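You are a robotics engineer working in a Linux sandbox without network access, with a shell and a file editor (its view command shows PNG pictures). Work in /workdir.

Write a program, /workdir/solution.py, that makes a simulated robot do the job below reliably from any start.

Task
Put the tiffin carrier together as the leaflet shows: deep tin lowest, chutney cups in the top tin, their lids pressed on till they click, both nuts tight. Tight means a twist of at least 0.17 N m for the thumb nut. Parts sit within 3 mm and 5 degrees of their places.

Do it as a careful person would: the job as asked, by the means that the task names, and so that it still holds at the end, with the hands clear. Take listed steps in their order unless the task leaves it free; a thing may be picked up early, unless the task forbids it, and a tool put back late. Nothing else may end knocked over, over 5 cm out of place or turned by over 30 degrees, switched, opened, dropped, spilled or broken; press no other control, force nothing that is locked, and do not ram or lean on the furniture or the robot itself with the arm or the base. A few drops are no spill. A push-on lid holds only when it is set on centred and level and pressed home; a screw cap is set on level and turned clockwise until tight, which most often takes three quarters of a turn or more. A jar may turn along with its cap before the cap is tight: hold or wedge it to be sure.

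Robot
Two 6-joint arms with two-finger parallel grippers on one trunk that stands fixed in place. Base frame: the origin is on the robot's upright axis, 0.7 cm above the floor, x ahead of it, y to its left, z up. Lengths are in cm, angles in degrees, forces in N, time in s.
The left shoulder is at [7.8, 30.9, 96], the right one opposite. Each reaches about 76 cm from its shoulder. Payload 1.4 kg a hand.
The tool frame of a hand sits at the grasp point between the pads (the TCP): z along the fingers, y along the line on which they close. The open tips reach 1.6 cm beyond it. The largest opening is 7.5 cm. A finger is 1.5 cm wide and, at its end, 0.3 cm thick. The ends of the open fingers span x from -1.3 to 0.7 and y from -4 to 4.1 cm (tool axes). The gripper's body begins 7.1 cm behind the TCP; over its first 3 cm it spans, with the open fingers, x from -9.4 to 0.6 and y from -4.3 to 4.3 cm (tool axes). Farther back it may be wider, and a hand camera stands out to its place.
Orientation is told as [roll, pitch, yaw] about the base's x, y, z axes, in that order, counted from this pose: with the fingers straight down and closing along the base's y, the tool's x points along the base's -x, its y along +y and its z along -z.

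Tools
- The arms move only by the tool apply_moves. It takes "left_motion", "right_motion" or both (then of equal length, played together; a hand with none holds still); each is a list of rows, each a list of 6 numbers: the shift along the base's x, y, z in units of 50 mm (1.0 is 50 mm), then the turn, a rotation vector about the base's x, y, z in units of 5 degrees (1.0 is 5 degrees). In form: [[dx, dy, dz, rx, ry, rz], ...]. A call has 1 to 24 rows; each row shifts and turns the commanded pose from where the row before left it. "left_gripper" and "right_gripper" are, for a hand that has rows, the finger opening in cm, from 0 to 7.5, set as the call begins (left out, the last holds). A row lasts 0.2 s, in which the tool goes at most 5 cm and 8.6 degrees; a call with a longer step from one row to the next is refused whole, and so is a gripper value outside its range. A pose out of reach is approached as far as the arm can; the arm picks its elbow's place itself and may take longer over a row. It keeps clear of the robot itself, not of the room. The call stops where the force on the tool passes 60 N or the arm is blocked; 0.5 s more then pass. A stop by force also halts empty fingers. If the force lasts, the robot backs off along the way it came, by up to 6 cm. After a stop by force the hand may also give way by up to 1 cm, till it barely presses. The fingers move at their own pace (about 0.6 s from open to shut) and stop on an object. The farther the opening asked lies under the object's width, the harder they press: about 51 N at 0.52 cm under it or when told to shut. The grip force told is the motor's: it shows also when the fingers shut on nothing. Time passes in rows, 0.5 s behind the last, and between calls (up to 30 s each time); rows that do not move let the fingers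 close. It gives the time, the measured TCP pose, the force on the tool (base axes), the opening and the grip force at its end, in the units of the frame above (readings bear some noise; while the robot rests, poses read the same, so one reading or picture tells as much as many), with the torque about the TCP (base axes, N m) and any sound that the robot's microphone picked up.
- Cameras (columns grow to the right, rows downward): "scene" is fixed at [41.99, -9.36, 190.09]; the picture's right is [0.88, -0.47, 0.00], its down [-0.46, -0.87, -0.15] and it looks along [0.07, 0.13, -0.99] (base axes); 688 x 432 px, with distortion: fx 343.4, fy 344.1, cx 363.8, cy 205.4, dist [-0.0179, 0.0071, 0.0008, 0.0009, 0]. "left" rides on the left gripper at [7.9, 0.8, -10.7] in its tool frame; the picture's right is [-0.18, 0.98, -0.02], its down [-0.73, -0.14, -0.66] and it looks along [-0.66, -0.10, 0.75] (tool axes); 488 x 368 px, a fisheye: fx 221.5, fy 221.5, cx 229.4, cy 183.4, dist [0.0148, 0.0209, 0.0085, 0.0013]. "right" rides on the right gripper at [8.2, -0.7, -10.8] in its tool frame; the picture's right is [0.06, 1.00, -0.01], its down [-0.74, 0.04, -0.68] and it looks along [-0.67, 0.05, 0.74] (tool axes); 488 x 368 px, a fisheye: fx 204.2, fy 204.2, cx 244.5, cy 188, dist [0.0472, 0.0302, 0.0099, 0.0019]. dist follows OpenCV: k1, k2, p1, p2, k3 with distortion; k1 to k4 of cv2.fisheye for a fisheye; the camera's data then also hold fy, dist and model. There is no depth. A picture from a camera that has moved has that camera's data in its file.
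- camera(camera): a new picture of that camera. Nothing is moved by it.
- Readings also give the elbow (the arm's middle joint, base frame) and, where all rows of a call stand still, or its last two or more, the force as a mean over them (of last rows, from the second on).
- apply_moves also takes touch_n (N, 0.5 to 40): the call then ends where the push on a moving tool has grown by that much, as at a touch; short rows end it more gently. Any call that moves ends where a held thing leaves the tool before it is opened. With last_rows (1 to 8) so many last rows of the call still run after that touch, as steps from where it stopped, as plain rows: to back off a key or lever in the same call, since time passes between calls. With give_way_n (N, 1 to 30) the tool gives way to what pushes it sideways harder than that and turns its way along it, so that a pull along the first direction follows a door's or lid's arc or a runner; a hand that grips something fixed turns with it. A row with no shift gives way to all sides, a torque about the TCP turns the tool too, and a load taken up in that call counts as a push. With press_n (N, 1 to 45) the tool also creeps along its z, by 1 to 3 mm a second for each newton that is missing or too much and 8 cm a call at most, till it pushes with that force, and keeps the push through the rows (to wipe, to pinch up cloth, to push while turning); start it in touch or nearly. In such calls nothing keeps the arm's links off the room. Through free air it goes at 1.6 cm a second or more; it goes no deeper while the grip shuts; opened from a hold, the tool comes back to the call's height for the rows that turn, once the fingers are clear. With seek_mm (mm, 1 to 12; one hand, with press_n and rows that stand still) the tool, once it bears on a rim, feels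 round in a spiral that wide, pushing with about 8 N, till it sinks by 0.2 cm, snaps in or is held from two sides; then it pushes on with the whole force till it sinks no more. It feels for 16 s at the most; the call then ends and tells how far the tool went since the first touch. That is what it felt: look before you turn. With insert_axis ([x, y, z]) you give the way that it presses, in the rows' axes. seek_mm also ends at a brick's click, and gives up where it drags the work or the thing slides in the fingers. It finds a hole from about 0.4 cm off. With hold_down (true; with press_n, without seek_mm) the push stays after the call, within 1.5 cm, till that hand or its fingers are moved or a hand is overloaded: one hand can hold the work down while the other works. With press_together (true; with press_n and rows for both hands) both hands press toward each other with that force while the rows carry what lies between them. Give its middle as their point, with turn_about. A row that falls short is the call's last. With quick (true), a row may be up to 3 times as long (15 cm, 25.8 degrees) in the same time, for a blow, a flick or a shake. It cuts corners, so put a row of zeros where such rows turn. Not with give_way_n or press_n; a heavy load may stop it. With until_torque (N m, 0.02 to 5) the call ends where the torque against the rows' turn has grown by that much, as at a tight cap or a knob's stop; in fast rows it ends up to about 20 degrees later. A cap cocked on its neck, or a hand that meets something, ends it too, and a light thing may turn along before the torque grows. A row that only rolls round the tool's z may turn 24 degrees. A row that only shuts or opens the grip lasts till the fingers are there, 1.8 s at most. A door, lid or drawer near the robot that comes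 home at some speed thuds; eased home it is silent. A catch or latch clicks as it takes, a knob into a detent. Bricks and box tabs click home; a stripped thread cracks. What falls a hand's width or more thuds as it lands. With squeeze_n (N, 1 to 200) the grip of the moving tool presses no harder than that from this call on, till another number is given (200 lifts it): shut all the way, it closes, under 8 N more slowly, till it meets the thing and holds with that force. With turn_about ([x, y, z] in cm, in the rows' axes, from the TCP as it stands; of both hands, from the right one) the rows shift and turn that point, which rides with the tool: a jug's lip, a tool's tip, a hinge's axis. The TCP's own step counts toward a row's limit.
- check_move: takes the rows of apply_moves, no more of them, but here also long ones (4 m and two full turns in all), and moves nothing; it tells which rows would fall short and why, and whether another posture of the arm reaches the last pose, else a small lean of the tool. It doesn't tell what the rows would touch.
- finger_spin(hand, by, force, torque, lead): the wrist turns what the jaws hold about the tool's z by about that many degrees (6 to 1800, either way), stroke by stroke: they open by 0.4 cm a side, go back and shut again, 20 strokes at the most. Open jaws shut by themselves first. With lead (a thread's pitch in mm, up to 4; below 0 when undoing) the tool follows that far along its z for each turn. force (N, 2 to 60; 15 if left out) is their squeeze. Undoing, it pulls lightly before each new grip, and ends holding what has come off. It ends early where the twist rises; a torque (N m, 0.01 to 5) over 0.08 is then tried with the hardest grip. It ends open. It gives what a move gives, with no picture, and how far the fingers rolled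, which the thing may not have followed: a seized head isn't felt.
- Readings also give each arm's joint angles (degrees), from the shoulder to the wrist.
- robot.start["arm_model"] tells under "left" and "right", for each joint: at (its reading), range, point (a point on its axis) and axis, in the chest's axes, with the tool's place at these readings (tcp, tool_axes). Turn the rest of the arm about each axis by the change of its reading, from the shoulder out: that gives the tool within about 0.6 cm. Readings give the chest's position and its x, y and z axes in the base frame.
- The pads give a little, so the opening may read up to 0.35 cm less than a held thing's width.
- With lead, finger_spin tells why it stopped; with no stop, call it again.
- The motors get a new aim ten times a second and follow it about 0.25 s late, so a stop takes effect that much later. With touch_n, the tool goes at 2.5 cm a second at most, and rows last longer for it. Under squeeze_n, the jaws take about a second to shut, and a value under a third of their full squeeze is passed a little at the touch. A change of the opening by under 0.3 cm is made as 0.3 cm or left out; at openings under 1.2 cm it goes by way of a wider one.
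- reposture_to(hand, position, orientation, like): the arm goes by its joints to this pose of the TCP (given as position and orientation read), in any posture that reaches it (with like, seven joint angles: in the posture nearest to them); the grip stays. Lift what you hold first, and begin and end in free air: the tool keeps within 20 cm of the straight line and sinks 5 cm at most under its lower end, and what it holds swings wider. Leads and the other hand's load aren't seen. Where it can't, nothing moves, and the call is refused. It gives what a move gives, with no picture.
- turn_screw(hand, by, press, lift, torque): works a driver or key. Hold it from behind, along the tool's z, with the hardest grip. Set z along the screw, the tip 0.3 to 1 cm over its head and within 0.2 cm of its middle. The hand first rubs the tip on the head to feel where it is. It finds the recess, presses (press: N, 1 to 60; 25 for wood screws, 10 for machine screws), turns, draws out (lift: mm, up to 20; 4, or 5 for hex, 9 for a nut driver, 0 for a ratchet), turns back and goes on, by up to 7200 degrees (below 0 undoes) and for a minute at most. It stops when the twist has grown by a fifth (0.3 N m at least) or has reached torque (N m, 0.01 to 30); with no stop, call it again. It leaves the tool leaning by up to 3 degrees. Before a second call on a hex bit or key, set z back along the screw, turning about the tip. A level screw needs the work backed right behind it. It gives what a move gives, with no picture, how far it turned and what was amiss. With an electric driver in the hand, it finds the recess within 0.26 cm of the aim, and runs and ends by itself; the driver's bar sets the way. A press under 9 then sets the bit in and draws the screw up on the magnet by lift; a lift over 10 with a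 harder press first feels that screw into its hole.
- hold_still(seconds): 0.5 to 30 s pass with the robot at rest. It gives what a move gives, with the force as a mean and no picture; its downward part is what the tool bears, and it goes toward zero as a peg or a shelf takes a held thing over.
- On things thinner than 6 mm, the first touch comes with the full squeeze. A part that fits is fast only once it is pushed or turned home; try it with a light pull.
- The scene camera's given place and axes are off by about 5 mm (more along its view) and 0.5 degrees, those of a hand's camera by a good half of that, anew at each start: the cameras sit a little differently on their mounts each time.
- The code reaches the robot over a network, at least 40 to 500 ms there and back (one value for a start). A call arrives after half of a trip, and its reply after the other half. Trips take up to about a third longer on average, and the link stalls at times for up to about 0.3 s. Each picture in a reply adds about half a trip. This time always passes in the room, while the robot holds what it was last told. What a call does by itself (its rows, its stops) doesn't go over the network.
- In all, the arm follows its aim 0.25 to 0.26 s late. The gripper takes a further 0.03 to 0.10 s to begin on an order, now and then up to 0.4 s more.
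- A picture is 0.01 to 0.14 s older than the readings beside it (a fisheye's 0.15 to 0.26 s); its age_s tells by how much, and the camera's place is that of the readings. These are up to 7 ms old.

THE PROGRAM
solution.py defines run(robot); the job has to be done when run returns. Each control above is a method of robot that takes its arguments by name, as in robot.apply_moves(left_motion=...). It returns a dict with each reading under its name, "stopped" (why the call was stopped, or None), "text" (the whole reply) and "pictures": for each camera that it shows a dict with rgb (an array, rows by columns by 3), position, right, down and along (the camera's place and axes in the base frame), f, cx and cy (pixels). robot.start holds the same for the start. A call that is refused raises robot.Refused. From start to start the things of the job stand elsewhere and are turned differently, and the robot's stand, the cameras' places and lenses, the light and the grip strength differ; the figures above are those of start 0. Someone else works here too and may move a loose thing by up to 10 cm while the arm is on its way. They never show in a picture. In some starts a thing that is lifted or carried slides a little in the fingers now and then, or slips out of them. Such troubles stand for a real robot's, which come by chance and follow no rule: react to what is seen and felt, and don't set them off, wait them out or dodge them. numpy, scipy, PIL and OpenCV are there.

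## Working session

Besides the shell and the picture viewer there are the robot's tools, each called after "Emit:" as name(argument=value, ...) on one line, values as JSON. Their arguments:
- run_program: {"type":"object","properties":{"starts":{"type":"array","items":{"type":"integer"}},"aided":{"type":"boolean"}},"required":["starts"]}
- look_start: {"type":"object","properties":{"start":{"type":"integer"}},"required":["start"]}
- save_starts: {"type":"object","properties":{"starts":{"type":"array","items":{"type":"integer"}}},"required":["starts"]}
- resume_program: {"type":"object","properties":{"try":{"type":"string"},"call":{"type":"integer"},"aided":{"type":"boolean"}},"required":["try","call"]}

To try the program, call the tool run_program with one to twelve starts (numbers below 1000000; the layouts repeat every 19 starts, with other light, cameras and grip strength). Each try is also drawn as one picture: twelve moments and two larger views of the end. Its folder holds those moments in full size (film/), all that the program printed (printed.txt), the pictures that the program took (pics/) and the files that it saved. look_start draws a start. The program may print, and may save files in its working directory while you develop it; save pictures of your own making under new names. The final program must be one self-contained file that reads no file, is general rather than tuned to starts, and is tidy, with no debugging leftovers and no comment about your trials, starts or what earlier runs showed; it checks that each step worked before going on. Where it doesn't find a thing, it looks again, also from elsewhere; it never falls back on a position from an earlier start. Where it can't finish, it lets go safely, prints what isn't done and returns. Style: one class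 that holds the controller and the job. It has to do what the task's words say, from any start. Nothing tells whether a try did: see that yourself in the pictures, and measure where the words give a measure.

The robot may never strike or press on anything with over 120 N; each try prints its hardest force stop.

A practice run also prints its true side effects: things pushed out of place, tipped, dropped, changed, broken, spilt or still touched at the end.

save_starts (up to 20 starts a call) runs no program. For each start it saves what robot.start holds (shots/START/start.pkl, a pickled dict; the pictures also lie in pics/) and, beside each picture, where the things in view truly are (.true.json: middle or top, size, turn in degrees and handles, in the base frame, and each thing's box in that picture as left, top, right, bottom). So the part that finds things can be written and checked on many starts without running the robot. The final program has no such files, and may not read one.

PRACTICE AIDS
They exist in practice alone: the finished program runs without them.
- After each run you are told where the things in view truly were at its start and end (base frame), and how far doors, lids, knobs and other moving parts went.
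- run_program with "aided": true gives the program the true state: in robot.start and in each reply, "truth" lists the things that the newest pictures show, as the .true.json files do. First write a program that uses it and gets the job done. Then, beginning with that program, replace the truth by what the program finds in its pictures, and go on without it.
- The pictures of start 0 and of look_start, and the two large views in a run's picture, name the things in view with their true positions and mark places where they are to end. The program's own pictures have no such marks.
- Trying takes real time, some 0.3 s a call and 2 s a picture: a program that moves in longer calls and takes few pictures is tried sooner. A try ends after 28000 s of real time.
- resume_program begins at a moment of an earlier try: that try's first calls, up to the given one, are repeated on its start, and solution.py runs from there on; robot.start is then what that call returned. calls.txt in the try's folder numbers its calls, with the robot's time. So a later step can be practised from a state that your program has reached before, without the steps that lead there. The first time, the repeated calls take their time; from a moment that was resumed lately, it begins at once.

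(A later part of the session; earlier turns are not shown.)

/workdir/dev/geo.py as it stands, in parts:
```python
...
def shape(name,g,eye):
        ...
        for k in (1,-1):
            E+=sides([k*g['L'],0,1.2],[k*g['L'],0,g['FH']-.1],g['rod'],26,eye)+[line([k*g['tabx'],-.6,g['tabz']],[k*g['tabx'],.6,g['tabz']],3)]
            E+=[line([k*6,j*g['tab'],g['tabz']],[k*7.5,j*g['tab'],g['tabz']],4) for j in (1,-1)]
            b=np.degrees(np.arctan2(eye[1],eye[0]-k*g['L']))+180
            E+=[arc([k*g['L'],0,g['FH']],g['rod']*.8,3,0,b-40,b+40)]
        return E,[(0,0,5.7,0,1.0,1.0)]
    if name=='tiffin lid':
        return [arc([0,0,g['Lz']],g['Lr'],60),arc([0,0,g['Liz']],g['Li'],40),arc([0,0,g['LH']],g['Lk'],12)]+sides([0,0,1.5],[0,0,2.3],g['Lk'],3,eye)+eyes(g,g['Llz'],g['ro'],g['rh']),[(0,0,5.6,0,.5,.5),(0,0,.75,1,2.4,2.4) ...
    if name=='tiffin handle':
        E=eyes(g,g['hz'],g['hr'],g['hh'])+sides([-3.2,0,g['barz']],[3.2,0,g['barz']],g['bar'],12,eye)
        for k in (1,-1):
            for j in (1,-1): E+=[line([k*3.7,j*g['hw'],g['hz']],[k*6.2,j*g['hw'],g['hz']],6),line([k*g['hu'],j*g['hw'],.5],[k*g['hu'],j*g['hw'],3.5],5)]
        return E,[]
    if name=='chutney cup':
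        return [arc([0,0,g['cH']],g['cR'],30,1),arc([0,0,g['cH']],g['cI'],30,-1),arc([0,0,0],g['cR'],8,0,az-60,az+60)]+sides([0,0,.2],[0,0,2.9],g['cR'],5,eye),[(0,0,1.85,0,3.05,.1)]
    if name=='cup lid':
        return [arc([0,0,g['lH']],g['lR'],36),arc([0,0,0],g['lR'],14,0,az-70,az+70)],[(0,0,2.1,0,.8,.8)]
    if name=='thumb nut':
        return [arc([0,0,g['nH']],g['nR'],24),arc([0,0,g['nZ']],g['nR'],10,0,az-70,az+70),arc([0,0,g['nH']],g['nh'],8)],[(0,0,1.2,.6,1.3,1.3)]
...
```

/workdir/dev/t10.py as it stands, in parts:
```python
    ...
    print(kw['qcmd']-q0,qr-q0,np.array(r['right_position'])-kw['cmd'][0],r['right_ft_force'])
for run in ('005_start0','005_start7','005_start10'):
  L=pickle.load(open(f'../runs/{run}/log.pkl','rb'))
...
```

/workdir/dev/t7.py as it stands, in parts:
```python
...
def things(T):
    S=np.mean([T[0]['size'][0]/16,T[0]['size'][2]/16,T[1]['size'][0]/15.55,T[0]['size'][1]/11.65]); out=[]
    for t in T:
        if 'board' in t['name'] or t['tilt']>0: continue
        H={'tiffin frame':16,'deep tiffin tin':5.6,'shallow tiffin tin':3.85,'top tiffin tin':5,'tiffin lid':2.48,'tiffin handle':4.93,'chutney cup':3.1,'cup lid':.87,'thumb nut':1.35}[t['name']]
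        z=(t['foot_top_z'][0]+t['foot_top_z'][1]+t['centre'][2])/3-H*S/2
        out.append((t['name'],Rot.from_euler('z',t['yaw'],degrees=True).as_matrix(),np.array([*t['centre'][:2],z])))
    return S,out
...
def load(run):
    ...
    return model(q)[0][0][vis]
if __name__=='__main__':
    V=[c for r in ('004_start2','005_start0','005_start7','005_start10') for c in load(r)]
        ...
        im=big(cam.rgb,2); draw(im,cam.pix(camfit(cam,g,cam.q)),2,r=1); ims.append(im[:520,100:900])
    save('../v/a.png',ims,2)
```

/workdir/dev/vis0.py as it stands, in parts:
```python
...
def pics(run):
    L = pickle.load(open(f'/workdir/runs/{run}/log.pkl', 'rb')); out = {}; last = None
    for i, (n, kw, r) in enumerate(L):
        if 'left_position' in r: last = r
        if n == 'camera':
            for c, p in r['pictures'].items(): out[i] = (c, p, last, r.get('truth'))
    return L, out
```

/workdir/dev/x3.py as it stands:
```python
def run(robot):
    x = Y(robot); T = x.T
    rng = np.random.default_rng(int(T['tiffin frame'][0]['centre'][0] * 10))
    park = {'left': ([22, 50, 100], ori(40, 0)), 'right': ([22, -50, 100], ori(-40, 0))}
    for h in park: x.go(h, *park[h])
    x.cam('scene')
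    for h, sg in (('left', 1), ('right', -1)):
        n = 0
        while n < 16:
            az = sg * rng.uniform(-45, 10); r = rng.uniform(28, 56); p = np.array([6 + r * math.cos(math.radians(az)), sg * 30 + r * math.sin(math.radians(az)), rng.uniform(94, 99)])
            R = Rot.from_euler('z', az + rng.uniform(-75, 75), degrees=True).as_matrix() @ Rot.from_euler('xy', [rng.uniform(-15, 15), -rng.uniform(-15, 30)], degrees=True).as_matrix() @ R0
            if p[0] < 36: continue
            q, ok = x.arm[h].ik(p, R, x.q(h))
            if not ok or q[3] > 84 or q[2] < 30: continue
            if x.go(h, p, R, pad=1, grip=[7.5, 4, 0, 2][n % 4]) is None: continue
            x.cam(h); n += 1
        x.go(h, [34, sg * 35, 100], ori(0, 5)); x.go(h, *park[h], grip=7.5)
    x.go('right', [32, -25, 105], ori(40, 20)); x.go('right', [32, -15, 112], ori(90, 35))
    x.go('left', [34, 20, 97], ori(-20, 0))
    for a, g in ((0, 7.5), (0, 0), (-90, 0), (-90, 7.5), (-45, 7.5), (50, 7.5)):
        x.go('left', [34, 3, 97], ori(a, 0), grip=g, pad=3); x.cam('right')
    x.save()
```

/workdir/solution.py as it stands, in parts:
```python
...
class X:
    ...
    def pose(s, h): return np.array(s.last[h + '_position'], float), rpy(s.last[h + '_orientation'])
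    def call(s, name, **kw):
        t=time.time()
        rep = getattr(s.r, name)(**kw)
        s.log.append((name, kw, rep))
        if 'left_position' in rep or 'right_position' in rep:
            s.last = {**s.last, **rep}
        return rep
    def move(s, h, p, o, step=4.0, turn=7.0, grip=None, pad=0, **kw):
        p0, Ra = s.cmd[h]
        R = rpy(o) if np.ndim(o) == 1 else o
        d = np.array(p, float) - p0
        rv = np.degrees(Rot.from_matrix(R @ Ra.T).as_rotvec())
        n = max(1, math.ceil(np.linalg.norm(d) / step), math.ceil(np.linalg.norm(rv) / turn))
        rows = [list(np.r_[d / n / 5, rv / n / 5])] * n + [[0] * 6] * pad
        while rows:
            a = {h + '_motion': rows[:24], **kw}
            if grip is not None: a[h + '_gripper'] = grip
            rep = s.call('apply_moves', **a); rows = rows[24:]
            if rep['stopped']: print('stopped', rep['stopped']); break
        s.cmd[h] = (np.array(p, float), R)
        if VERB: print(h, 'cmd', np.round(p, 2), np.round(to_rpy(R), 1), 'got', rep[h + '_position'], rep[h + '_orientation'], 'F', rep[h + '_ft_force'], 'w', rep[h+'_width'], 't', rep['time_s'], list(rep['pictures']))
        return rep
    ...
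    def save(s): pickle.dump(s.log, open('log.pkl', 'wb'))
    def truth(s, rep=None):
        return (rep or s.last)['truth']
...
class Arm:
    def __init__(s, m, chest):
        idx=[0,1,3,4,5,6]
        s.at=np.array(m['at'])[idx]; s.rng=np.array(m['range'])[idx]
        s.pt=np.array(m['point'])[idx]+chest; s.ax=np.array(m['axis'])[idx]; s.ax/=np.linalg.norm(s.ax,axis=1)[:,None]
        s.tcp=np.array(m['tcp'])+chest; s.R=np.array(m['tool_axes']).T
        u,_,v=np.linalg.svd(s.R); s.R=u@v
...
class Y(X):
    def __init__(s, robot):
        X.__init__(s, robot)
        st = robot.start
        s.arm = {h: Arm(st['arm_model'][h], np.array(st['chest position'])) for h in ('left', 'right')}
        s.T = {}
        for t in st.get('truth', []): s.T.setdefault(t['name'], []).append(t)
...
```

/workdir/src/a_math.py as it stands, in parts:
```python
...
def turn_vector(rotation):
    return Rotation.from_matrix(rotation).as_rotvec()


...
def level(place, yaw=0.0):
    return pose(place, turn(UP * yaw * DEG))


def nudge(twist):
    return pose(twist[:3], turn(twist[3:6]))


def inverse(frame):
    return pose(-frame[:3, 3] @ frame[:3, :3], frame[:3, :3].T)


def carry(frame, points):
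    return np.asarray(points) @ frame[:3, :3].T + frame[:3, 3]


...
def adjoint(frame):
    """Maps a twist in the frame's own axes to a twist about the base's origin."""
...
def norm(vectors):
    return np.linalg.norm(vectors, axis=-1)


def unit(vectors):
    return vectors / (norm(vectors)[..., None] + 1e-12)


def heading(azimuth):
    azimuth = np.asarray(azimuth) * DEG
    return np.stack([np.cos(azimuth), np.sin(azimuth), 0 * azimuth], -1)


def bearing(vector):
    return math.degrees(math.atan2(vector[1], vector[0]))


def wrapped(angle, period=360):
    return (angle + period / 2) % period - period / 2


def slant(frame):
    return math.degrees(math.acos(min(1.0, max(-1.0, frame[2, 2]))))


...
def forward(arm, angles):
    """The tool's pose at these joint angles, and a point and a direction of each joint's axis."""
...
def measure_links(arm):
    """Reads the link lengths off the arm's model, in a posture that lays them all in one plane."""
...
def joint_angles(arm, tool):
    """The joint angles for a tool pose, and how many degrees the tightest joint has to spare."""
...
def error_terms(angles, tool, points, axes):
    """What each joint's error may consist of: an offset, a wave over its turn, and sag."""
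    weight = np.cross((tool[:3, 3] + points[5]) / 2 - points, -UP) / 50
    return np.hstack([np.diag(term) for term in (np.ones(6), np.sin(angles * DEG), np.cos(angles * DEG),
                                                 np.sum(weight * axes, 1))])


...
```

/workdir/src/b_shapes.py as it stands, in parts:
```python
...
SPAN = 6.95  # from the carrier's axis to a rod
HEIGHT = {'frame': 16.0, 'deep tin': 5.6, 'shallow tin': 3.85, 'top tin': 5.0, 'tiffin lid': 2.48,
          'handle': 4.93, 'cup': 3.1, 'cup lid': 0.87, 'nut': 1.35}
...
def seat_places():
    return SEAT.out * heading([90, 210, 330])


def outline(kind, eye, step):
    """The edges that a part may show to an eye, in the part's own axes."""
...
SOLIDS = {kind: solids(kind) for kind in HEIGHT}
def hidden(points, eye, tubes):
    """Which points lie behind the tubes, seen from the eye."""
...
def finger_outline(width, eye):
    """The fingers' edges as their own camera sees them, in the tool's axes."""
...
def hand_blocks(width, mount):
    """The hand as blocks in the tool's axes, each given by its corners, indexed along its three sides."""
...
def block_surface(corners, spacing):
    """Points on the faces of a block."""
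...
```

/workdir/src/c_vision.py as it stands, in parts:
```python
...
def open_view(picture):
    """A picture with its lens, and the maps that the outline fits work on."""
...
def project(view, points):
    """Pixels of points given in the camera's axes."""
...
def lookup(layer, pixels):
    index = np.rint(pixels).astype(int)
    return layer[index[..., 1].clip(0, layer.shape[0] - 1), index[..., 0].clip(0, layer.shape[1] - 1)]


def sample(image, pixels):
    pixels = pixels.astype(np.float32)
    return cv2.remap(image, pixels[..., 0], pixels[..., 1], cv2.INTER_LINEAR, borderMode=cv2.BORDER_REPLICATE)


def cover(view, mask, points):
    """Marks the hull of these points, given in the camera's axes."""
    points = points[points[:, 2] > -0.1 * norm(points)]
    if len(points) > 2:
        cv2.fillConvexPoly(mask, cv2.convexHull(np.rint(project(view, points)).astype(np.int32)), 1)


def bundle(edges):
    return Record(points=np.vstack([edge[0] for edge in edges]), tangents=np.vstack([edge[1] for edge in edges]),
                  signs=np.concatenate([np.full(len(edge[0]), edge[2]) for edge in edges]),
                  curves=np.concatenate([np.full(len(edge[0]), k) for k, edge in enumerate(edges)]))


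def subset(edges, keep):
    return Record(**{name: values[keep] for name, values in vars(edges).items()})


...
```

```bash
cd /workdir/src && cat > d_estimate.py <<'E'
def spreads(across, up, lean, yaw):
    """Standard deviations of a twist, from cm and degrees."""
    return np.array([across, across, up, lean * DEG, lean * DEG, yaw * DEG])


DRIFT = spreads(0.05, 0.05, 0.12, 0.1)


class Trouble(Exception):
    """A step went wrong."""


class TiffinAssembler:
    """The robot's controller, its knowledge of the table, and the job."""

    def __init__(self, robot):
        self.robot = robot
        self.mean, self.covariance = np.zeros(0), np.zeros((0, 0))
        self.size = self.unknowns([0.03])
        self.scene_error = self.unknowns(spreads(0.5, 0.8, 0.5, 0.5))
        self.left, self.right = self.arms = [self.make_arm(name, robot.start) for name in ('left', 'right')]
        self.parts = []
        self.frame = None

    def make_arm(self, name, start):
        model, chest = start['arm_model'][name], np.array(start['chest position'])
        turning = [0, 1, 3, 4, 5, 6]
        arm = Record(name=name, kind='arm', turning=turning, load=None, opening=start[name + '_width'],
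                     at=np.array(model['at'])[turning], limits=np.array(model['range'])[turning],
                     points=np.array(model['point'])[turning] + chest, axes=unit(np.array(model['axis'])[turning]),
                     tool_at=pose(model['tcp'] + chest, Rotation.from_matrix(np.transpose(model['tool_axes'])).as_matrix()),
                     joint_error=self.unknowns(ERROR_SPREADS), foot_error=self.unknowns(spreads(0.9, 0.4, 0.5, 0.5)),
                     tool_error=self.unknowns(spreads(0.1, 0.1, 0.25, 0.25)), drift=self.unknowns(DRIFT),
                     mount_error=self.unknowns(spreads(0.2, 0.25, 0.3, 0.3)))
        measure_links(arm)
        arm.angles = arm.at
        self.read_arm(arm, start)
        arm.aim = arm.reading
        arm.mount = inverse(arm.reading) @ open_view(start['pictures'][name]).given
        arm.surfaces = {}
        return arm

    def other(self, arm):
        return self.right if arm is self.left else self.left

    # ------------------------------------------------------------ the estimate

    def unknowns(self, deviations):
        known = len(self.mean)
        ids = known + np.arange(len(deviations))
        self.mean = np.pad(self.mean, (0, len(ids)))
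        self.covariance = np.pad(self.covariance, (0, len(ids)))
        self.covariance[ids, ids] = np.square(deviations)
        return ids

    @property
    def scale(self):
        return 1 + self.mean[self.size[0]]

    def true_tool(self, arm, angles, reading):
        """Where the tool truly is at these readings, and how its twist depends on the unknowns."""
        nominal, points, axes = forward(arm, angles)
        terms = error_terms(angles, nominal, points, axes)
        bent = forward(arm, angles + terms @ self.mean[arm.joint_error])[0]
        foot = pose(arm.shoulder)
        tool = (foot @ nudge(self.mean[arm.foot_error]) @ inverse(foot) @ bent @ inverse(nominal) @ reading
                @ nudge(self.mean[arm.tool_error] + self.mean[arm.drift]))
        slope = np.zeros((6, len(self.mean)))
        slope[:, arm.joint_error] = np.vstack([np.cross(points, axes).T, axes.T]) @ terms * DEG
        slope[:, arm.foot_error] = adjoint(foot)
        slope[:, arm.tool_error] = slope[:, arm.drift] = adjoint(tool)
        return tool, slope

    def locate(self, thing):
        """The pose of an arm's tool or of a part, and how its twist depends on the unknowns."""
        if thing is None:
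            return np.eye(4), np.zeros((6, len(self.mean)))
        if thing.kind == 'arm':
            return self.true_tool(thing, thing.angles, thing.reading)
        frame, slope = self.locate(thing.parent)
        frame = frame @ thing.local
        slope[:, thing.ids] = adjoint(frame)
        return frame, slope

    def where(self, thing):
        if thing is None or thing.kind == 'arm':
            return self.locate(thing)[0]
        return self.where(thing.parent) @ thing.local

    def locate_camera(self, view):
        if view.arm is None:
            frame, slope, ids = view.given, np.zeros((6, len(self.mean))), self.scene_error
        else:
            frame, slope = self.locate(view.arm)
            frame, ids = frame @ inverse(view.arm.reading) @ view.given, view.arm.mount_error
        frame = frame @ nudge(self.mean[ids])
        slope[:, ids] = adjoint(frame)
        return frame, slope

    def doubt(self, part, against=None):
        """The covariance of a part's twist, in its own axes, against another thing."""
        frame, slope = self.locate(part)
        slope = adjoint(inverse(frame)) @ (slope - self.locate(against)[1])
        return slope @ self.covariance @ slope.T

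    def add_part(self, kind, frame, deviations):
        part = Record(kind=kind, parent=None, local=frame, ids=self.unknowns(deviations), share=0.0, misses=0)
        self.parts.append(part)
        return part

    def put(self, part, parent, local, deviations):
        """Forgets what was known of a part's pose and starts from this one."""
        part.parent, part.local = parent, local
        self.covariance[part.ids] = 0
        self.covariance[:, part.ids] = 0
        self.loosen(part, deviations)

    def loosen(self, part, deviations):
        self.covariance[part.ids, part.ids] += np.square(deviations)

    def attach(self, part, parent):
        """From now on the part rides with this parent."""
        (frame, slope), (holder, holder_slope) = self.locate(part), self.locate(parent)
        change = np.eye(len(self.mean))
        change[part.ids] = adjoint(inverse(frame)) @ (slope - holder_slope)
        self.covariance = change @ self.covariance @ change.T
        part.parent, part.local = parent, inverse(holder) @ frame

    def absorb(self, slope, noise, information, evidence):
        """Takes in evidence on the quantities slope @ unknowns + noise."""
        link = self.covariance @ slope.T
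        gain = link @ np.linalg.inv(np.eye(len(slope)) + information @ (slope @ link + noise))
        self.mean = self.mean + gain @ evidence
        covariance = self.covariance - gain @ information @ link.T
        self.covariance = (covariance + covariance.T) / 2
        for part in self.parts:
            part.local = part.local @ nudge(self.mean[part.ids])
            self.mean[part.ids] = 0

    def assume(self, part, against, wanted, deviations):
        """Takes in that a part has this pose against another thing, within the deviations."""
        (frame, slope), (holder, holder_slope) = self.locate(part), self.locate(against)
        off = inverse(frame) @ holder @ wanted
        information = np.diag(1 / np.square(deviations))
        self.absorb(adjoint(inverse(frame)) @ (slope - holder_slope), 0, information,
                    information @ np.r_[off[:3, 3], turn_vector(off[:3, :3])])

    # ------------------------------------------------------------ looking

    def take_picture(self, arm=None):
        """A picture from an arm's camera or from the scene camera, with the robot's own depth in it."""
        name = arm.name if arm else 'scene'
        view = open_view(self.robot.camera(camera=name)['pictures'][name])
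        view.arm = arm
        self.mask_robot(view)
        return view

    def mask_robot(self, view):
        to_camera = inverse(self.locate_camera(view)[0])
        view.depth = np.full(view.lit.shape, np.inf)
        for arm in self.arms:
            blocks = [carry(self.where(arm), block_surface(block, 2.0)) for block in hand_blocks(arm.width, arm.mount)]
            if arm is view.arm:
                blocks = blocks[:-2]
            else:
                joints = forward(arm, arm.angles)[1]
                corners = 4.2 * np.array(list(itertools.product((1, -1), repeat=3)))
                blocks += [np.vstack([joints[a] + corners, joints[b] + corners]) for a, b in ((1, 2), (2, 3), (3, 4))]
            for block in blocks:
                points, mask = carry(to_camera, block), np.zeros(view.lit.shape, np.uint8)
                cover(view, mask, points)
                mask = cv2.dilate(mask, np.ones((5, 5))) > 0
                view.depth[mask] = np.minimum(view.depth[mask], norm(points).min())

    def fit_fingers(self, view):
        """Finds how the camera sits on the hand."""
        (tool, slope), (camera, camera_slope) = self.locate(view.arm), self.locate_camera(view)
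        frame = inverse(camera) @ tool
        slope = np.vstack([adjoint(inverse(tool)) @ (slope - camera_slope), np.zeros(len(self.mean))])
        edges = bundle(finger_outline(view.arm.width, inverse(frame)[:3, 3]))
        noise = np.diag(np.r_[spreads(0.04, 0.04, 0.1, 0.1), 0] ** 2)
        view.clear = view.lit
        found = fit(view, frame, 1.0, lambda _: edges, slope @ self.covariance @ slope.T + noise)
        if found.share > 0.45:
            self.absorb(slope, noise, found.information, found.evidence)

    def visible_edges(self, view, camera, kind, frame, others):
        """The edges of a part at this pose in the camera's axes that nothing hides."""
        eye = inverse(frame)[:3, 3] / self.scale
        edges = bundle(outline(kind, eye, np.clip(3 * norm(eye) / view.focal[0], 0.15, 0.6)))
        edges = subset(edges, lookup(view.clear, project(view, carry(frame, self.scale * edges.points))))
        keep = ~hidden(edges.points, eye, SOLIDS[kind])
        for other, place in others:
            to_other = inverse(place) @ camera
            if norm(to_other[:3, 3]) < norm(frame[:3, 3]) + 20:
                keep &= ~hidden(carry(to_other @ frame, self.scale * edges.points) / self.scale,
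                                to_other[:3, 3] / self.scale, SOLIDS[other.kind])
        return subset(edges, keep)

    def match(self, view, part):
        """Fits a part's outline in a picture, without changing the estimate."""
        (frame, slope), (camera, camera_slope) = self.locate(part), self.locate_camera(view)
        slope = np.vstack([adjoint(inverse(frame)) @ (slope - camera_slope), np.eye(len(self.mean))[self.size]])
        frame = inverse(camera) @ frame
        distance = norm(frame[:3, 3])
        noise = np.diag(np.r_[spreads(0.001 * distance, 0.001 * distance, 0.1, 0.05), 0.003] ** 2)
        view.clear = view.lit & (view.depth > distance + 2)
        others = [(other, self.where(other)) for other in self.parts if other is not part]
        found = fit(view, frame, self.scale, lambda at: self.visible_edges(view, camera, part.kind, at, others),
                    slope @ self.covariance @ slope.T + noise)
        if found:
            found.slope, found.noise = slope, noise
        return found

    def study(self, view, parts=None):
        """Improves the estimate by all that a picture shows; tells what share of each part it bore out."""
        eye = self.locate_camera(view)[0][:3, 3]
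        ranges = {id(part): norm(self.where(part)[:3, 3] - eye) / SOLIDS[part.kind][:, 3].max() for part in self.parts}
        view.fits = {}
        for part in sorted(parts or self.parts, key=lambda part: ranges[id(part)]):
            found = view.fits[id(part)] = self.match(view, part)
            if found and found.count > 20 and found.share > 0.4 and found.surprise < 30:
                self.absorb(found.slope, found.noise, found.information, found.evidence)
        return view

    def look(self, arm=None, parts=None):
        return self.study(self.take_picture(arm), parts)

E
cat > e_motion.py <<'E'
    # ------------------------------------------------------------ moving

    def read_arm(self, arm, reply):
        angles = np.array(reply[arm.name + '_joint angles'])[arm.turning]
        # What the arm's error model leaves out changes as the arm moves.
        kept = math.exp(-norm(angles - arm.angles) / 40)
        self.mean[arm.drift] *= kept
        self.covariance[arm.drift] *= kept
        self.covariance[:, arm.drift] *= kept
        self.covariance[arm.drift, arm.drift] += (1 - kept ** 2) * DRIFT ** 2
        rotation = Rotation.from_euler('xyz', reply[arm.name + '_orientation'], degrees=True).as_matrix()
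        arm.angles, arm.reading = angles, pose(reply[arm.name + '_position'], rotation @ FINGERS_DOWN)
        arm.width, arm.grip = reply[arm.name + '_width'], reply[arm.name + '_grip_force']
        arm.force, arm.moment = np.array(reply[arm.name + '_ft_force']), np.array(reply[arm.name + '_moment'])

    def reading_for(self, arm, tool):
        """What the arm reads when its tool truly has this pose."""
        reading = tool
        for _ in range(2):
            reading = reading @ inverse(self.true_tool(arm, joint_angles(arm, reading)[0], reading)[0]) @ tool
        return reading

    def spare(self, arm, tool):
        """How many degrees the tightest joint has to spare at this true pose of the tool."""
        return joint_angles(arm, tool @ inverse(self.where(arm)) @ arm.reading)[1]

    def send(self, arm, aims, pace=4.5, rest=0, **options):
        """Leads the commanded pose through the aims, by at most `pace` cm a row, and rests some rows."""
        rows = []
        for aim in aims:
            step = gap(arm.aim, aim)
            count = max(1, math.ceil(max(norm(step[:3]) / pace, norm(step[3:]) / DEG / min(8, 4 * pace))))
            rows += [list(np.r_[step[:3], step[3:] / DEG] / 5 / count)] * count
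            arm.aim = aim
        rows += [[0.0] * 6] * rest
        for first in range(0, len(rows), 24):
            reply = self.robot.apply_moves(**{arm.name + '_motion': rows[first:first + 24]}, **options)
            for each in self.arms:
                self.read_arm(each, reply)
            if reply['stopped'] or 'out of reach' in reply['text']:
                arm.aim = arm.reading
                break
        return reply

    def set_fingers(self, arm, opening, **options):
        arm.opening = opening
        return self.send(arm, [], rest=1, **{arm.name + '_gripper': opening}, **options)

    def surface(self, arm, width, spacing=0.5):
        key = round(width, 1), spacing
        if key not in arm.surfaces:
            blocks = hand_blocks(key[0], arm.mount)
            arm.surfaces[key] = np.vstack([block_surface(block, spacing * (1 if k < 6 else 1.8))
                                           for k, block in enumerate(blocks)])
        return arm.surfaces[key]

E
cat > f_job.py <<'E'

E
cat > /workdir/dev/tail.py <<'E'


# ================================================================= development only
import pickle, time, os, traceback
np.set_printoptions(precision=2, suppress=True, linewidth=170)
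KIND = {'tiffin frame': 'frame', 'deep tiffin tin': 'deep tin', 'shallow tiffin tin': 'shallow tin', 'top tiffin tin': 'top tin',
        'tiffin lid': 'tiffin lid', 'tiffin handle': 'handle', 'chutney cup': 'cup', 'cup lid': 'cup lid', 'thumb nut': 'nut'}


class Proxy:
    def __init__(s, robot):
        s._r = robot; s.start = robot.start; s.Refused = getattr(robot, 'Refused', Exception); s.log = [('start', {}, robot.start)]; s.truth = robot.start.get('truth')

    def __getattr__(s, name):
        def call(**kw):
            rep = getattr(s._r, name)(**kw)
            s.log.append((name, kw, rep))
            if 'truth' in rep: s.truth = rep['truth']
            return rep
        return call


def overlay(self, view, sc=2):
    im = cv2.resize(view.rgb, None, fx=sc, fy=sc, interpolation=cv2.INTER_CUBIC)
    for k, f in getattr(view, 'fits', {}).items():
        if not f: continue
        for p, a in zip(f.pixels, f.agreement):
            c = tuple(np.round((p + .5) * sc - .5).astype(int).tolist())
            cv2.circle(im, c, 1, (0, 0, 255) if a > .4 else (255, 0, 0), -1)
        c = np.round(f.pixels.mean(0) * sc).astype(int).tolist()
        cv2.putText(im, '%.2f/%d' % (f.share, f.surprise), tuple(c), 0, .45, (255, 0, 255), 1)
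    e = cv2.morphologyEx(np.isfinite(view.depth).astype(np.uint8), cv2.MORPH_GRADIENT, np.ones((2, 2)))
    im[cv2.resize(e, None, fx=sc, fy=sc, interpolation=cv2.INTER_NEAREST) > 0] = (255, 255, 0)
    return im


class Dev(TiffinAssembler):
    save_overlays = True

    def say(self, *a):
        print('[%d]' % (len(self.robot.log) - 1), *a)

    def study(self, view, *a, **k):
        r = TiffinAssembler.study(self, view, *a, **k)
        if self.save_overlays:
            cv2.imwrite('ov_%04d.jpg' % (len(self.robot.log) - 1), overlay(self, view)[..., ::-1], [1, 88])
        return r

    def send(self, arm, *a, **k):
        reply = TiffinAssembler.send(self, arm, *a, **k)
        odd = [l for l in reply['text'].split('\n') if not l.startswith(('left', 'right', 'chest', 'time_s', 'truth'))]
        if odd or reply['stopped']: self.say('  !!', reply['stopped'], ' | '.join(odd)[:300])
        return reply

    def from_truth(self):
        for t in self.robot.truth:
            if t['name'] not in KIND: continue
            k = KIND[t['name']]
            z = t['centre'][2] - HEIGHT[k] / 2
            small = k in ('cup', 'cup lid', 'nut')
            p = self.add_part(k, level([*t['centre'][:2], z], t['yaw']), spreads(.3, .3, 5 if small or t['tilt'] else .15 if k == 'frame' else 1, 0 if small else 2))
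            if k == 'frame': self.frame = p

    def find(self, kind):
        return [p for p in self.parts if p.kind == kind]

    def report(self, parts=None):
        for p in parts or self.parts:
            T = self.where(p); c = carry(T, [0, 0, HEIGHT[p.kind] * self.scale / 2])
            ts = [t for t in self.robot.truth if KIND.get(t['name']) == p.kind]
            if not ts: continue
            t = min(ts, key=lambda t: norm(c - t['centre']))
            self.say('%-11s' % p.kind, 'true', t['centre'], t['yaw'], t['tilt'], 'err', c - t['centre'], 'yaw %.1f tilt %.1f' % (wrapped(bearing(T[:3, 0]) - t['yaw'], 180), slant(T)))
E
cat > /workdir/dev/build.sh <<'E'
#!/bin/bash
# usage: build.sh [experiment file]  -> solution.py ; lib.py is always the dev library
cd /workdir
cat src/[a-y]_*.py dev/tail.py > dev/lib.py
if [ -n "$1" ]; then cat dev/lib.py "$1" > solution.py; else cat src/[a-z]_*.py > solution.py; fi
E
chmod +x /workdir/dev/build.sh; /workdir/dev/build.sh dev/x3.py
cat > /workdir/dev/t13.py <<'E'
from lib import *
import sys
class Replay:
    def __init__(s,run):
        s.L=pickle.load(open(f'/workdir/runs/{run}/log.pkl','rb')); s.start=s.L[0][2]; s.truth=s.start.get('truth'); s.log=[0]
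def replay(run,hook=None):
    r=Replay(run); d=Dev(r); d.save_overlays=False; d.from_truth(); views=[]
    for i,(n,kw,rep) in enumerate(r.L):
        r.log=[0]*(i+1)
        if 'left_position' in rep:
            for a in d.arms: d.read_arm(a,rep)
        for c,p in rep.get('pictures',{}).items():
            v=open_view(p); v.arm={'left':d.left,'right':d.right}.get(c); v.i=i
            if v.arm and v.arm.width>7: d.fit_fingers(v)
            d.mask_robot(v); d.study(v); views.append(v)
            if hook: hook(d,v)
    return d,views
if __name__=='__main__':
    t=time.time()
    d,V=replay(sys.argv[1])
    print(time.time()-t,len(V),d.scale,d.robot.truth[0]['size']); d.report()
    for v in V[:14]: print(v.i,[(round(float(f.share),2),int(f.surprise)) for f in v.fits.values() if f])
    for a in d.arms: print(d.mean[a.joint_error][:6],d.mean[a.mount_error],d.mean[a.tool_error])
    ims=[overlay(d,V[int(k)]) for k in sys.argv[2:]]
    import vis0; vis0.save('../v/a.png',[i[:560] for i in ims],2)
E
cd /workdir/dev && python3 t13.py 004_start2 12 14 20 24
```

```text
4.911037921905518 29 1.0433079304800517 [16.7, 12.2, 16.7]
[159] frame       true [48.5, -3.9, 82.1] -106.0 0 err [0.03 0.01 0.09] yaw 0.2 tilt 0.2
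[159] deep tin    true [45.0, 34.0, 77.4] 138.0 0 err [-0.08 -0.03  0.14] yaw 0.3 tilt 0.4
[159] shallow tin true [43.4, 12.7, 76.5] -38.0 0 err [ 0.11 -0.02  0.07] yaw 0.5 tilt 0.4
[159] top tin     true [61.0, 12.0, 77.1] -52.0 0 err [0.01 0.09 0.01] yaw -0.0 tilt 0.5
[159] tiffin lid  true [60.6, 28.0, 75.8] -50.0 0 err [ 0.03 -0.04  0.  ] yaw 0.3 tilt 0.1
[159] handle      true [57.4, -28.3, 77.1] 81.0 0 err [ 0.1  -0.08 -0.04] yaw 0.7 tilt 0.8
[159] cup         true [34.1, -33.3, 76.1] 169.0 0 err [0.03 0.04 0.17] yaw -0.0 tilt 0.4
[159] cup         true [37.8, -17.8, 76.1] 15.0 0 err [0.08 0.   0.15] yaw -0.0 tilt 0.2
[159] cup         true [35.6, -4.2, 75.4] -35.0 0 err [0.05 0.11 0.14] yaw 0.0 tilt 1.6
[159] cup lid     true [49.9, -21.7, 75.0] -66.0 0 err [ 0.15  0.03 -0.06] yaw 0.0 tilt 0.7
[159] cup lid     true [47.3, -27.6, 75.0] 152.0 0 err [ 0.15 -0.   -0.01] yaw -0.0 tilt 1.8
[159] cup lid     true [42.9, -39.7, 74.7] 69.0 12 err [ 0.06 -0.01 -0.02] yaw -0.6 tilt 11.1
[159] nut         true [32.0, -44.0, 74.4] 172.0 0 err [0.03 0.02 0.17] yaw 0.0 tilt 0.5
[159] nut         true [33.3, -25.1, 74.5] -139.0 9 err [0.04 0.01 0.15] yaw 0.7 tilt 9.1
0 [(0.68, 2), (0.41, 0), (0.45, 1), (0.71, 1), (0.89, 0), (0.91, 0), (0.83, 0), (0.46, 0), (0.38, 0), (0.85, 0), (0.83, 0)]
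0 [(0.59, 4), (0.35, 5), (0.36, 3), (0.4, 4), (0.51, 4), (0.52, 12), (0.78, 7), (0.87, 5), (0.49, 2), (0.74, 0), (0.48, 3), (0.75, 2), (0.95, 0), (0.85, 0)]
0 [(0.48, 5), (0.53, 3), (0.56, 1), (0.38, 2), (0.8, 2), (0.59, 6), (0.76, 2), (0.63, 4)]
3 [(0.67, 2), (0.3, 1), (0.33, 4), (0.28, 3), (0.38, 2), (0.76, 2), (0.39, 7), (0.43, 6), (0.98, 0)]
4 [(0.46, 0), (0.46, 0), (0.67, 1), (0.88, 0), (0.9, 0), (0.82, 0), (0.89, 0), (0.49, 0), (0.41, 0), (0.79, 0)]
6 [(0.67, 12), (0.32, 3), (0.3, 6), (0.29, 4), (0.39, 4), (0.36, 5), (0.46, 6), (0.96, 2)]
8 [(0.68, 3), (0.33, 2), (0.31, 5), (0.28, 3), (0.4, 2), (0.38, 3), (0.45, 2), (0.91, 1)]
9 [(0.74, 1), (0.37, 3), (0.77, 2), (0.44, 0), (0.77, 0), (0.89, 0), (0.71, 0)]
11 [(0.68, 2), (0.32, 0), (0.3, 4), (0.3, 1), (0.38, 2), (0.4, 2), (0.45, 1), (0.91, 0)]
12 [(0.75, 1), (0.39, 3), (0.81, 0), (0.46, 1), (0.9, 0), (0.48, 2), (0.86, 1), (0.71, 1), (0.56, 0), (0.59, 0), (0.65, 0)]
15 [(0.68, 1), (0.34, 0), (0.3, 3), (0.31, 1), (0.42, 3), (0.42, 0), (0.45, 0), (0.98, 0)]
16 [(0.63, 0), (0.5, 0), (0.46, 0), (0.71, 0), (0.88, 0), (0.91, 0), (0.82, 0), (0.9, 0), (0.47, 0), (0.41, 0), (0.79, 0)]
22 [(0.46, 6), (0.54, 1), (0.73, 1), (0.5, 4)]
26 [(0.49, 5), (0.55, 2), (0.63, 1), (0.45, 0), (0.85, 0)]
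[-0.    0.09  0.07 -3.39  0.64  0.34] [-0.14 -0.26 -0.14 -0.    0.    0.  ] [ 0.02 -0.08 -0.07 -0.   -0.    0.  ]
[-0.03 -0.09  0.05 -3.57 -1.11 -0.8 ] [ 0.07 -0.05 -0.34  0.    0.   -0.  ] [ 0.02  0.04 -0.09  0.   -0.   -0.  ]
```

View /workdir/v/a.png

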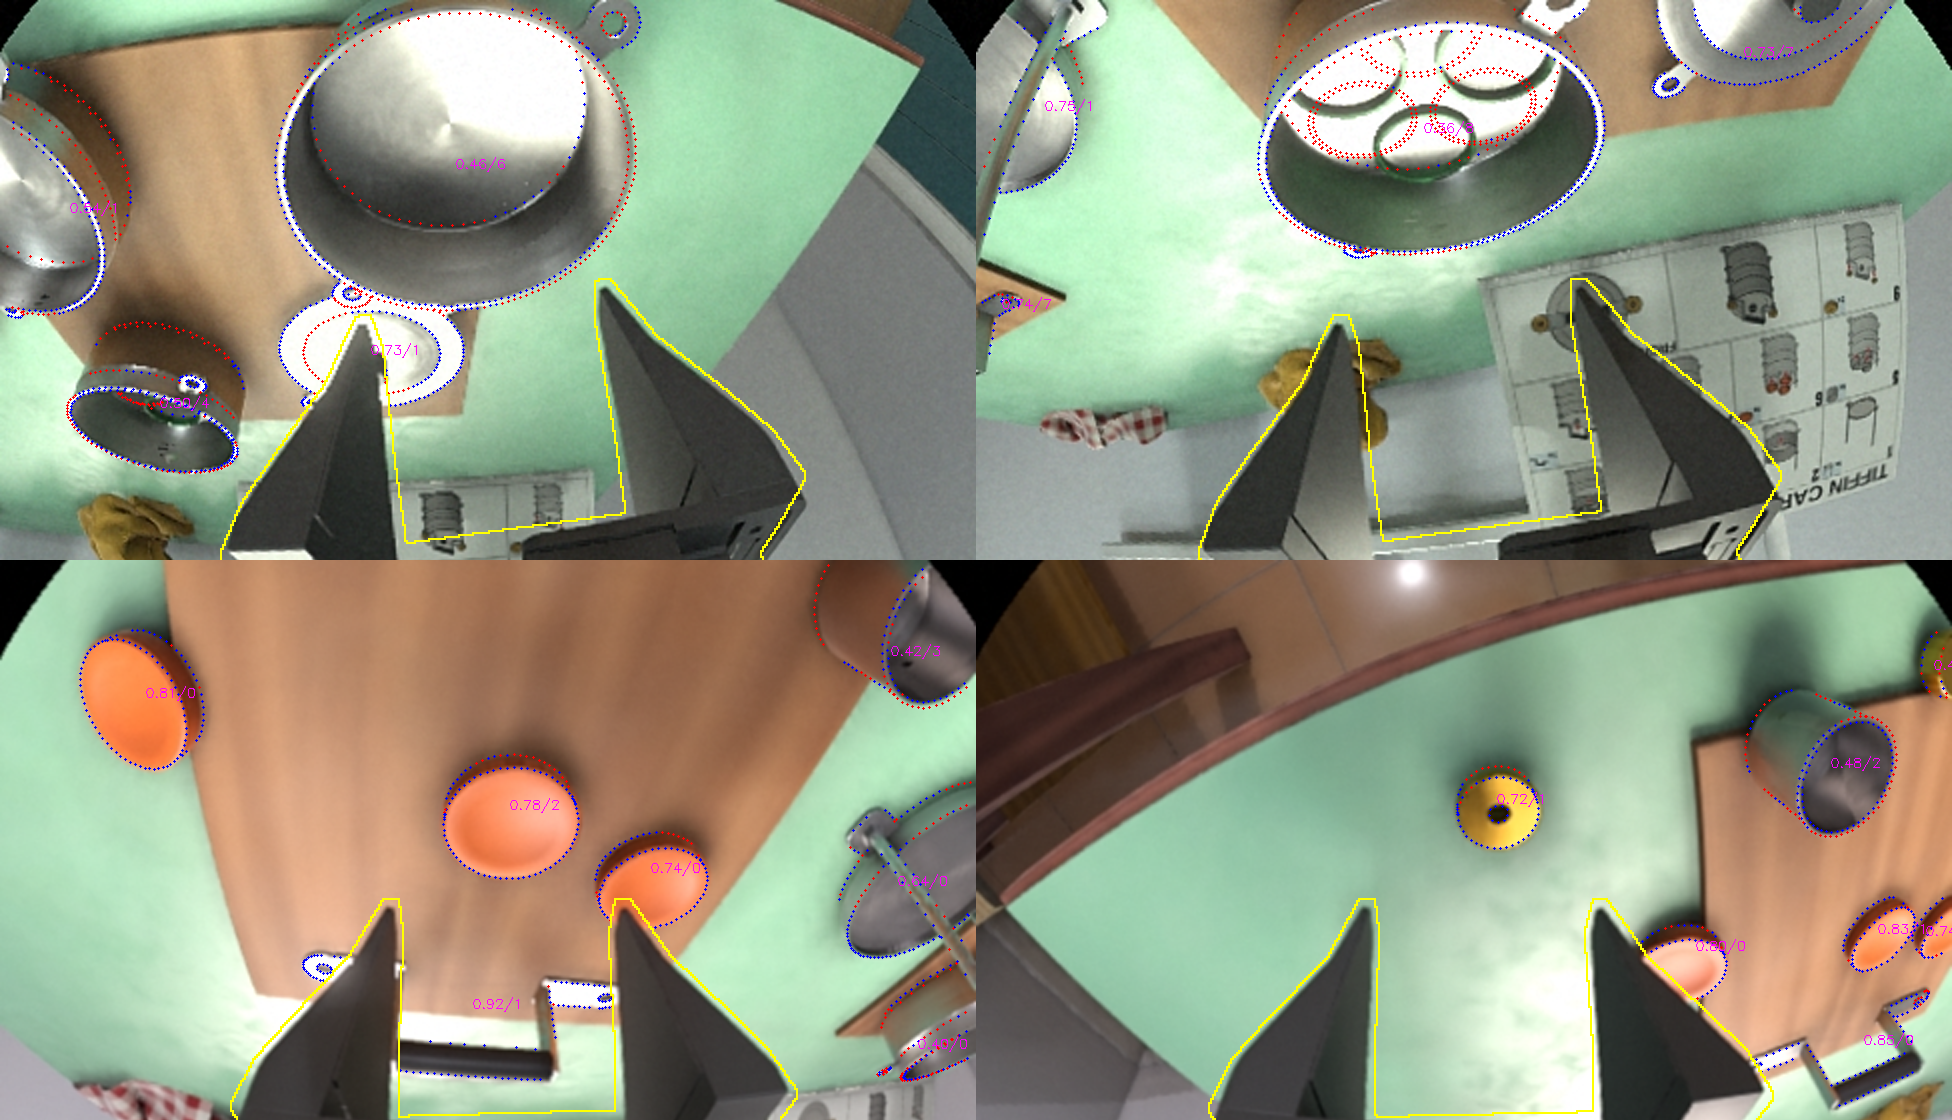

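```bash
cd /workdir/dev && sed -i 's/heading(\[90, 210, 330\])/heading([30, 150, 270])/' ../src/b_shapes.py && ./build.sh dev/x3.py && cat > t14.py <<'E'
from t13 import *
import vis0
DATA=[]
def hook(d,v):
    if v.arm is None: return
    for p in d.parts:
        f=v.fits.get(id(p))
        if f and f.share>.33 and f.count>40:
            T=inverse(d.locate_camera(v)[0])@d.where(p)
            DATA.append((p.kind,T,d.robot.truth[0]['size'][0]/16 if d.robot.truth[0]['name']=='tiffin frame' else d.scale,Record(rgb=v.rgb,fisheye=True,dist=v.dist,focal=v.focal,centre=v.centre,smooth=v.smooth,clear=v.lit&~np.isfinite(v.depth)),v.i))
for run in ('004_start2','005_start0','005_start7','005_start10'):
    d,V=replay(run,hook); print(run,d.scale,d.robot.start['truth'][0]['size'])
pickle.dump(DATA,open('data.pkl','wb'))
E
python3 t14.py; cat > t15.py <<'E'
from lib import *
import vis0,sys
DATA=pickle.load(open('data.pkl','rb'))
def prof(kinds,rs,zs,centres,maxd,fromtop=False):
    acc=np.zeros((len(zs),len(rs)));cnt=acc+1e-6
    for k,T,s,v,i in DATA:
        if k not in kinds or norm(T[:3,3])>maxd: continue
        eye=inverse(T)[:3,3]/s; gx=cv2.Sobel(v.smooth,cv2.CV_32F,1,0)/8; gy=cv2.Sobel(v.smooth,cv2.CV_32F,0,1)/8
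        u=heading(np.arange(0,360,10.)); t=np.cross(UP,u)
        for c in centres:
            X=c+rs[None,:,None,None]*u+(zs+fromtop*HEIGHT[k])[:,None,None,None]*UP
            px=project(v,carry(T,s*X)); n=unit(project(v,carry(T,s*(X+.01*t)))-px)[...,::-1]*[1,-1]
            sh=px.shape[:-1]; P=px.reshape(len(zs),-1,2)
            g=norm(sample(gx,P).reshape(*sh,3)*n[...,:1]+sample(gy,P).reshape(*sh,3)*n[...,1:])
            sol=SOLIDS[k][:1].copy() if k.endswith('tin') or k=='cup' else None
            ok=lookup(v.clear,px)*1.
            if sol is not None: ok*=~hidden(X.reshape(-1,3),eye,sol).reshape(sh)
            acc+=(np.sqrt(g)*ok).sum(-1); cnt+=ok.sum(-1)
    m=acc/(cnt+.1*cnt.max()); m=(m-m.min())/(m.max()-m.min())
    sc=4; im=cv2.applyColorMap((big(m**1.5,sc).clip(0,1)*255).astype(np.uint8),cv2.COLORMAP_INFERNO)[::-1,:,::-1].copy()
    for r in np.arange(np.ceil(rs[0]*2)/2,rs[-1],.5):
        x=int((r-rs[0])/(rs[1]-rs[0])*sc+2); im[::6,x]=(0,255,255); cv2.putText(im,'%.1f'%r,(x+2,12),0,.4,(0,255,255))
    for z in np.arange(np.ceil(zs[0]*2)/2,zs[-1],.5):
        y=im.shape[0]-1-int((z-zs[0])/(zs[1]-zs[0])*sc+2); im[y,::6]=(0,255,255); cv2.putText(im,'%.1f'%z,(2,y-2),0,.4,(0,255,255))
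    cv2.putText(im,kinds[0],(40,30),0,.5,(255,255,255))
    return im
big=lambda m,sc: cv2.resize(m,None,fx=sc,fy=sc,interpolation=cv2.INTER_CUBIC)
A=lambda a,b:np.arange(a,b,.025)
O=[np.zeros(3)]; tins=('deep tin','shallow tin','top tin')
ims=[prof(tins,A(4.5,6.8),A(-1.8,.7),O,32,True),prof(tins[:2],A(4.5,6.8),A(-.6,1.9),O,32),prof(('top tin',),A(1,3.3),A(-.5,2),seat_places(),35),
 prof(tins,A(.05,2.3),A(-1.8,.7),[[SPAN,0,0],[-SPAN,0,0]],30,True),prof(('frame',),A(4.5,6.8),A(-.5,2),O,35),prof(('tiffin lid',),A(4,6.3),A(-.5,2),O,35),prof(('cup lid',),A(.8,3.1),A(-.5,2),O,25),prof(('nut',),A(.05,2.3),A(-.5,2),O,25)]
vis0.save('../v/a.png',ims,4)
E
python3 t15.py
```

```text
004_start2 1.0431917906633223 [16.7, 12.2, 16.7]
005_start0 1.0113688654620743 [16.2, 11.8, 16.2]
005_start7 1.0234395714977844 [16.4, 11.9, 16.4]
005_start10 0.9568643124612142 [15.3, 11.2, 15.3]
```

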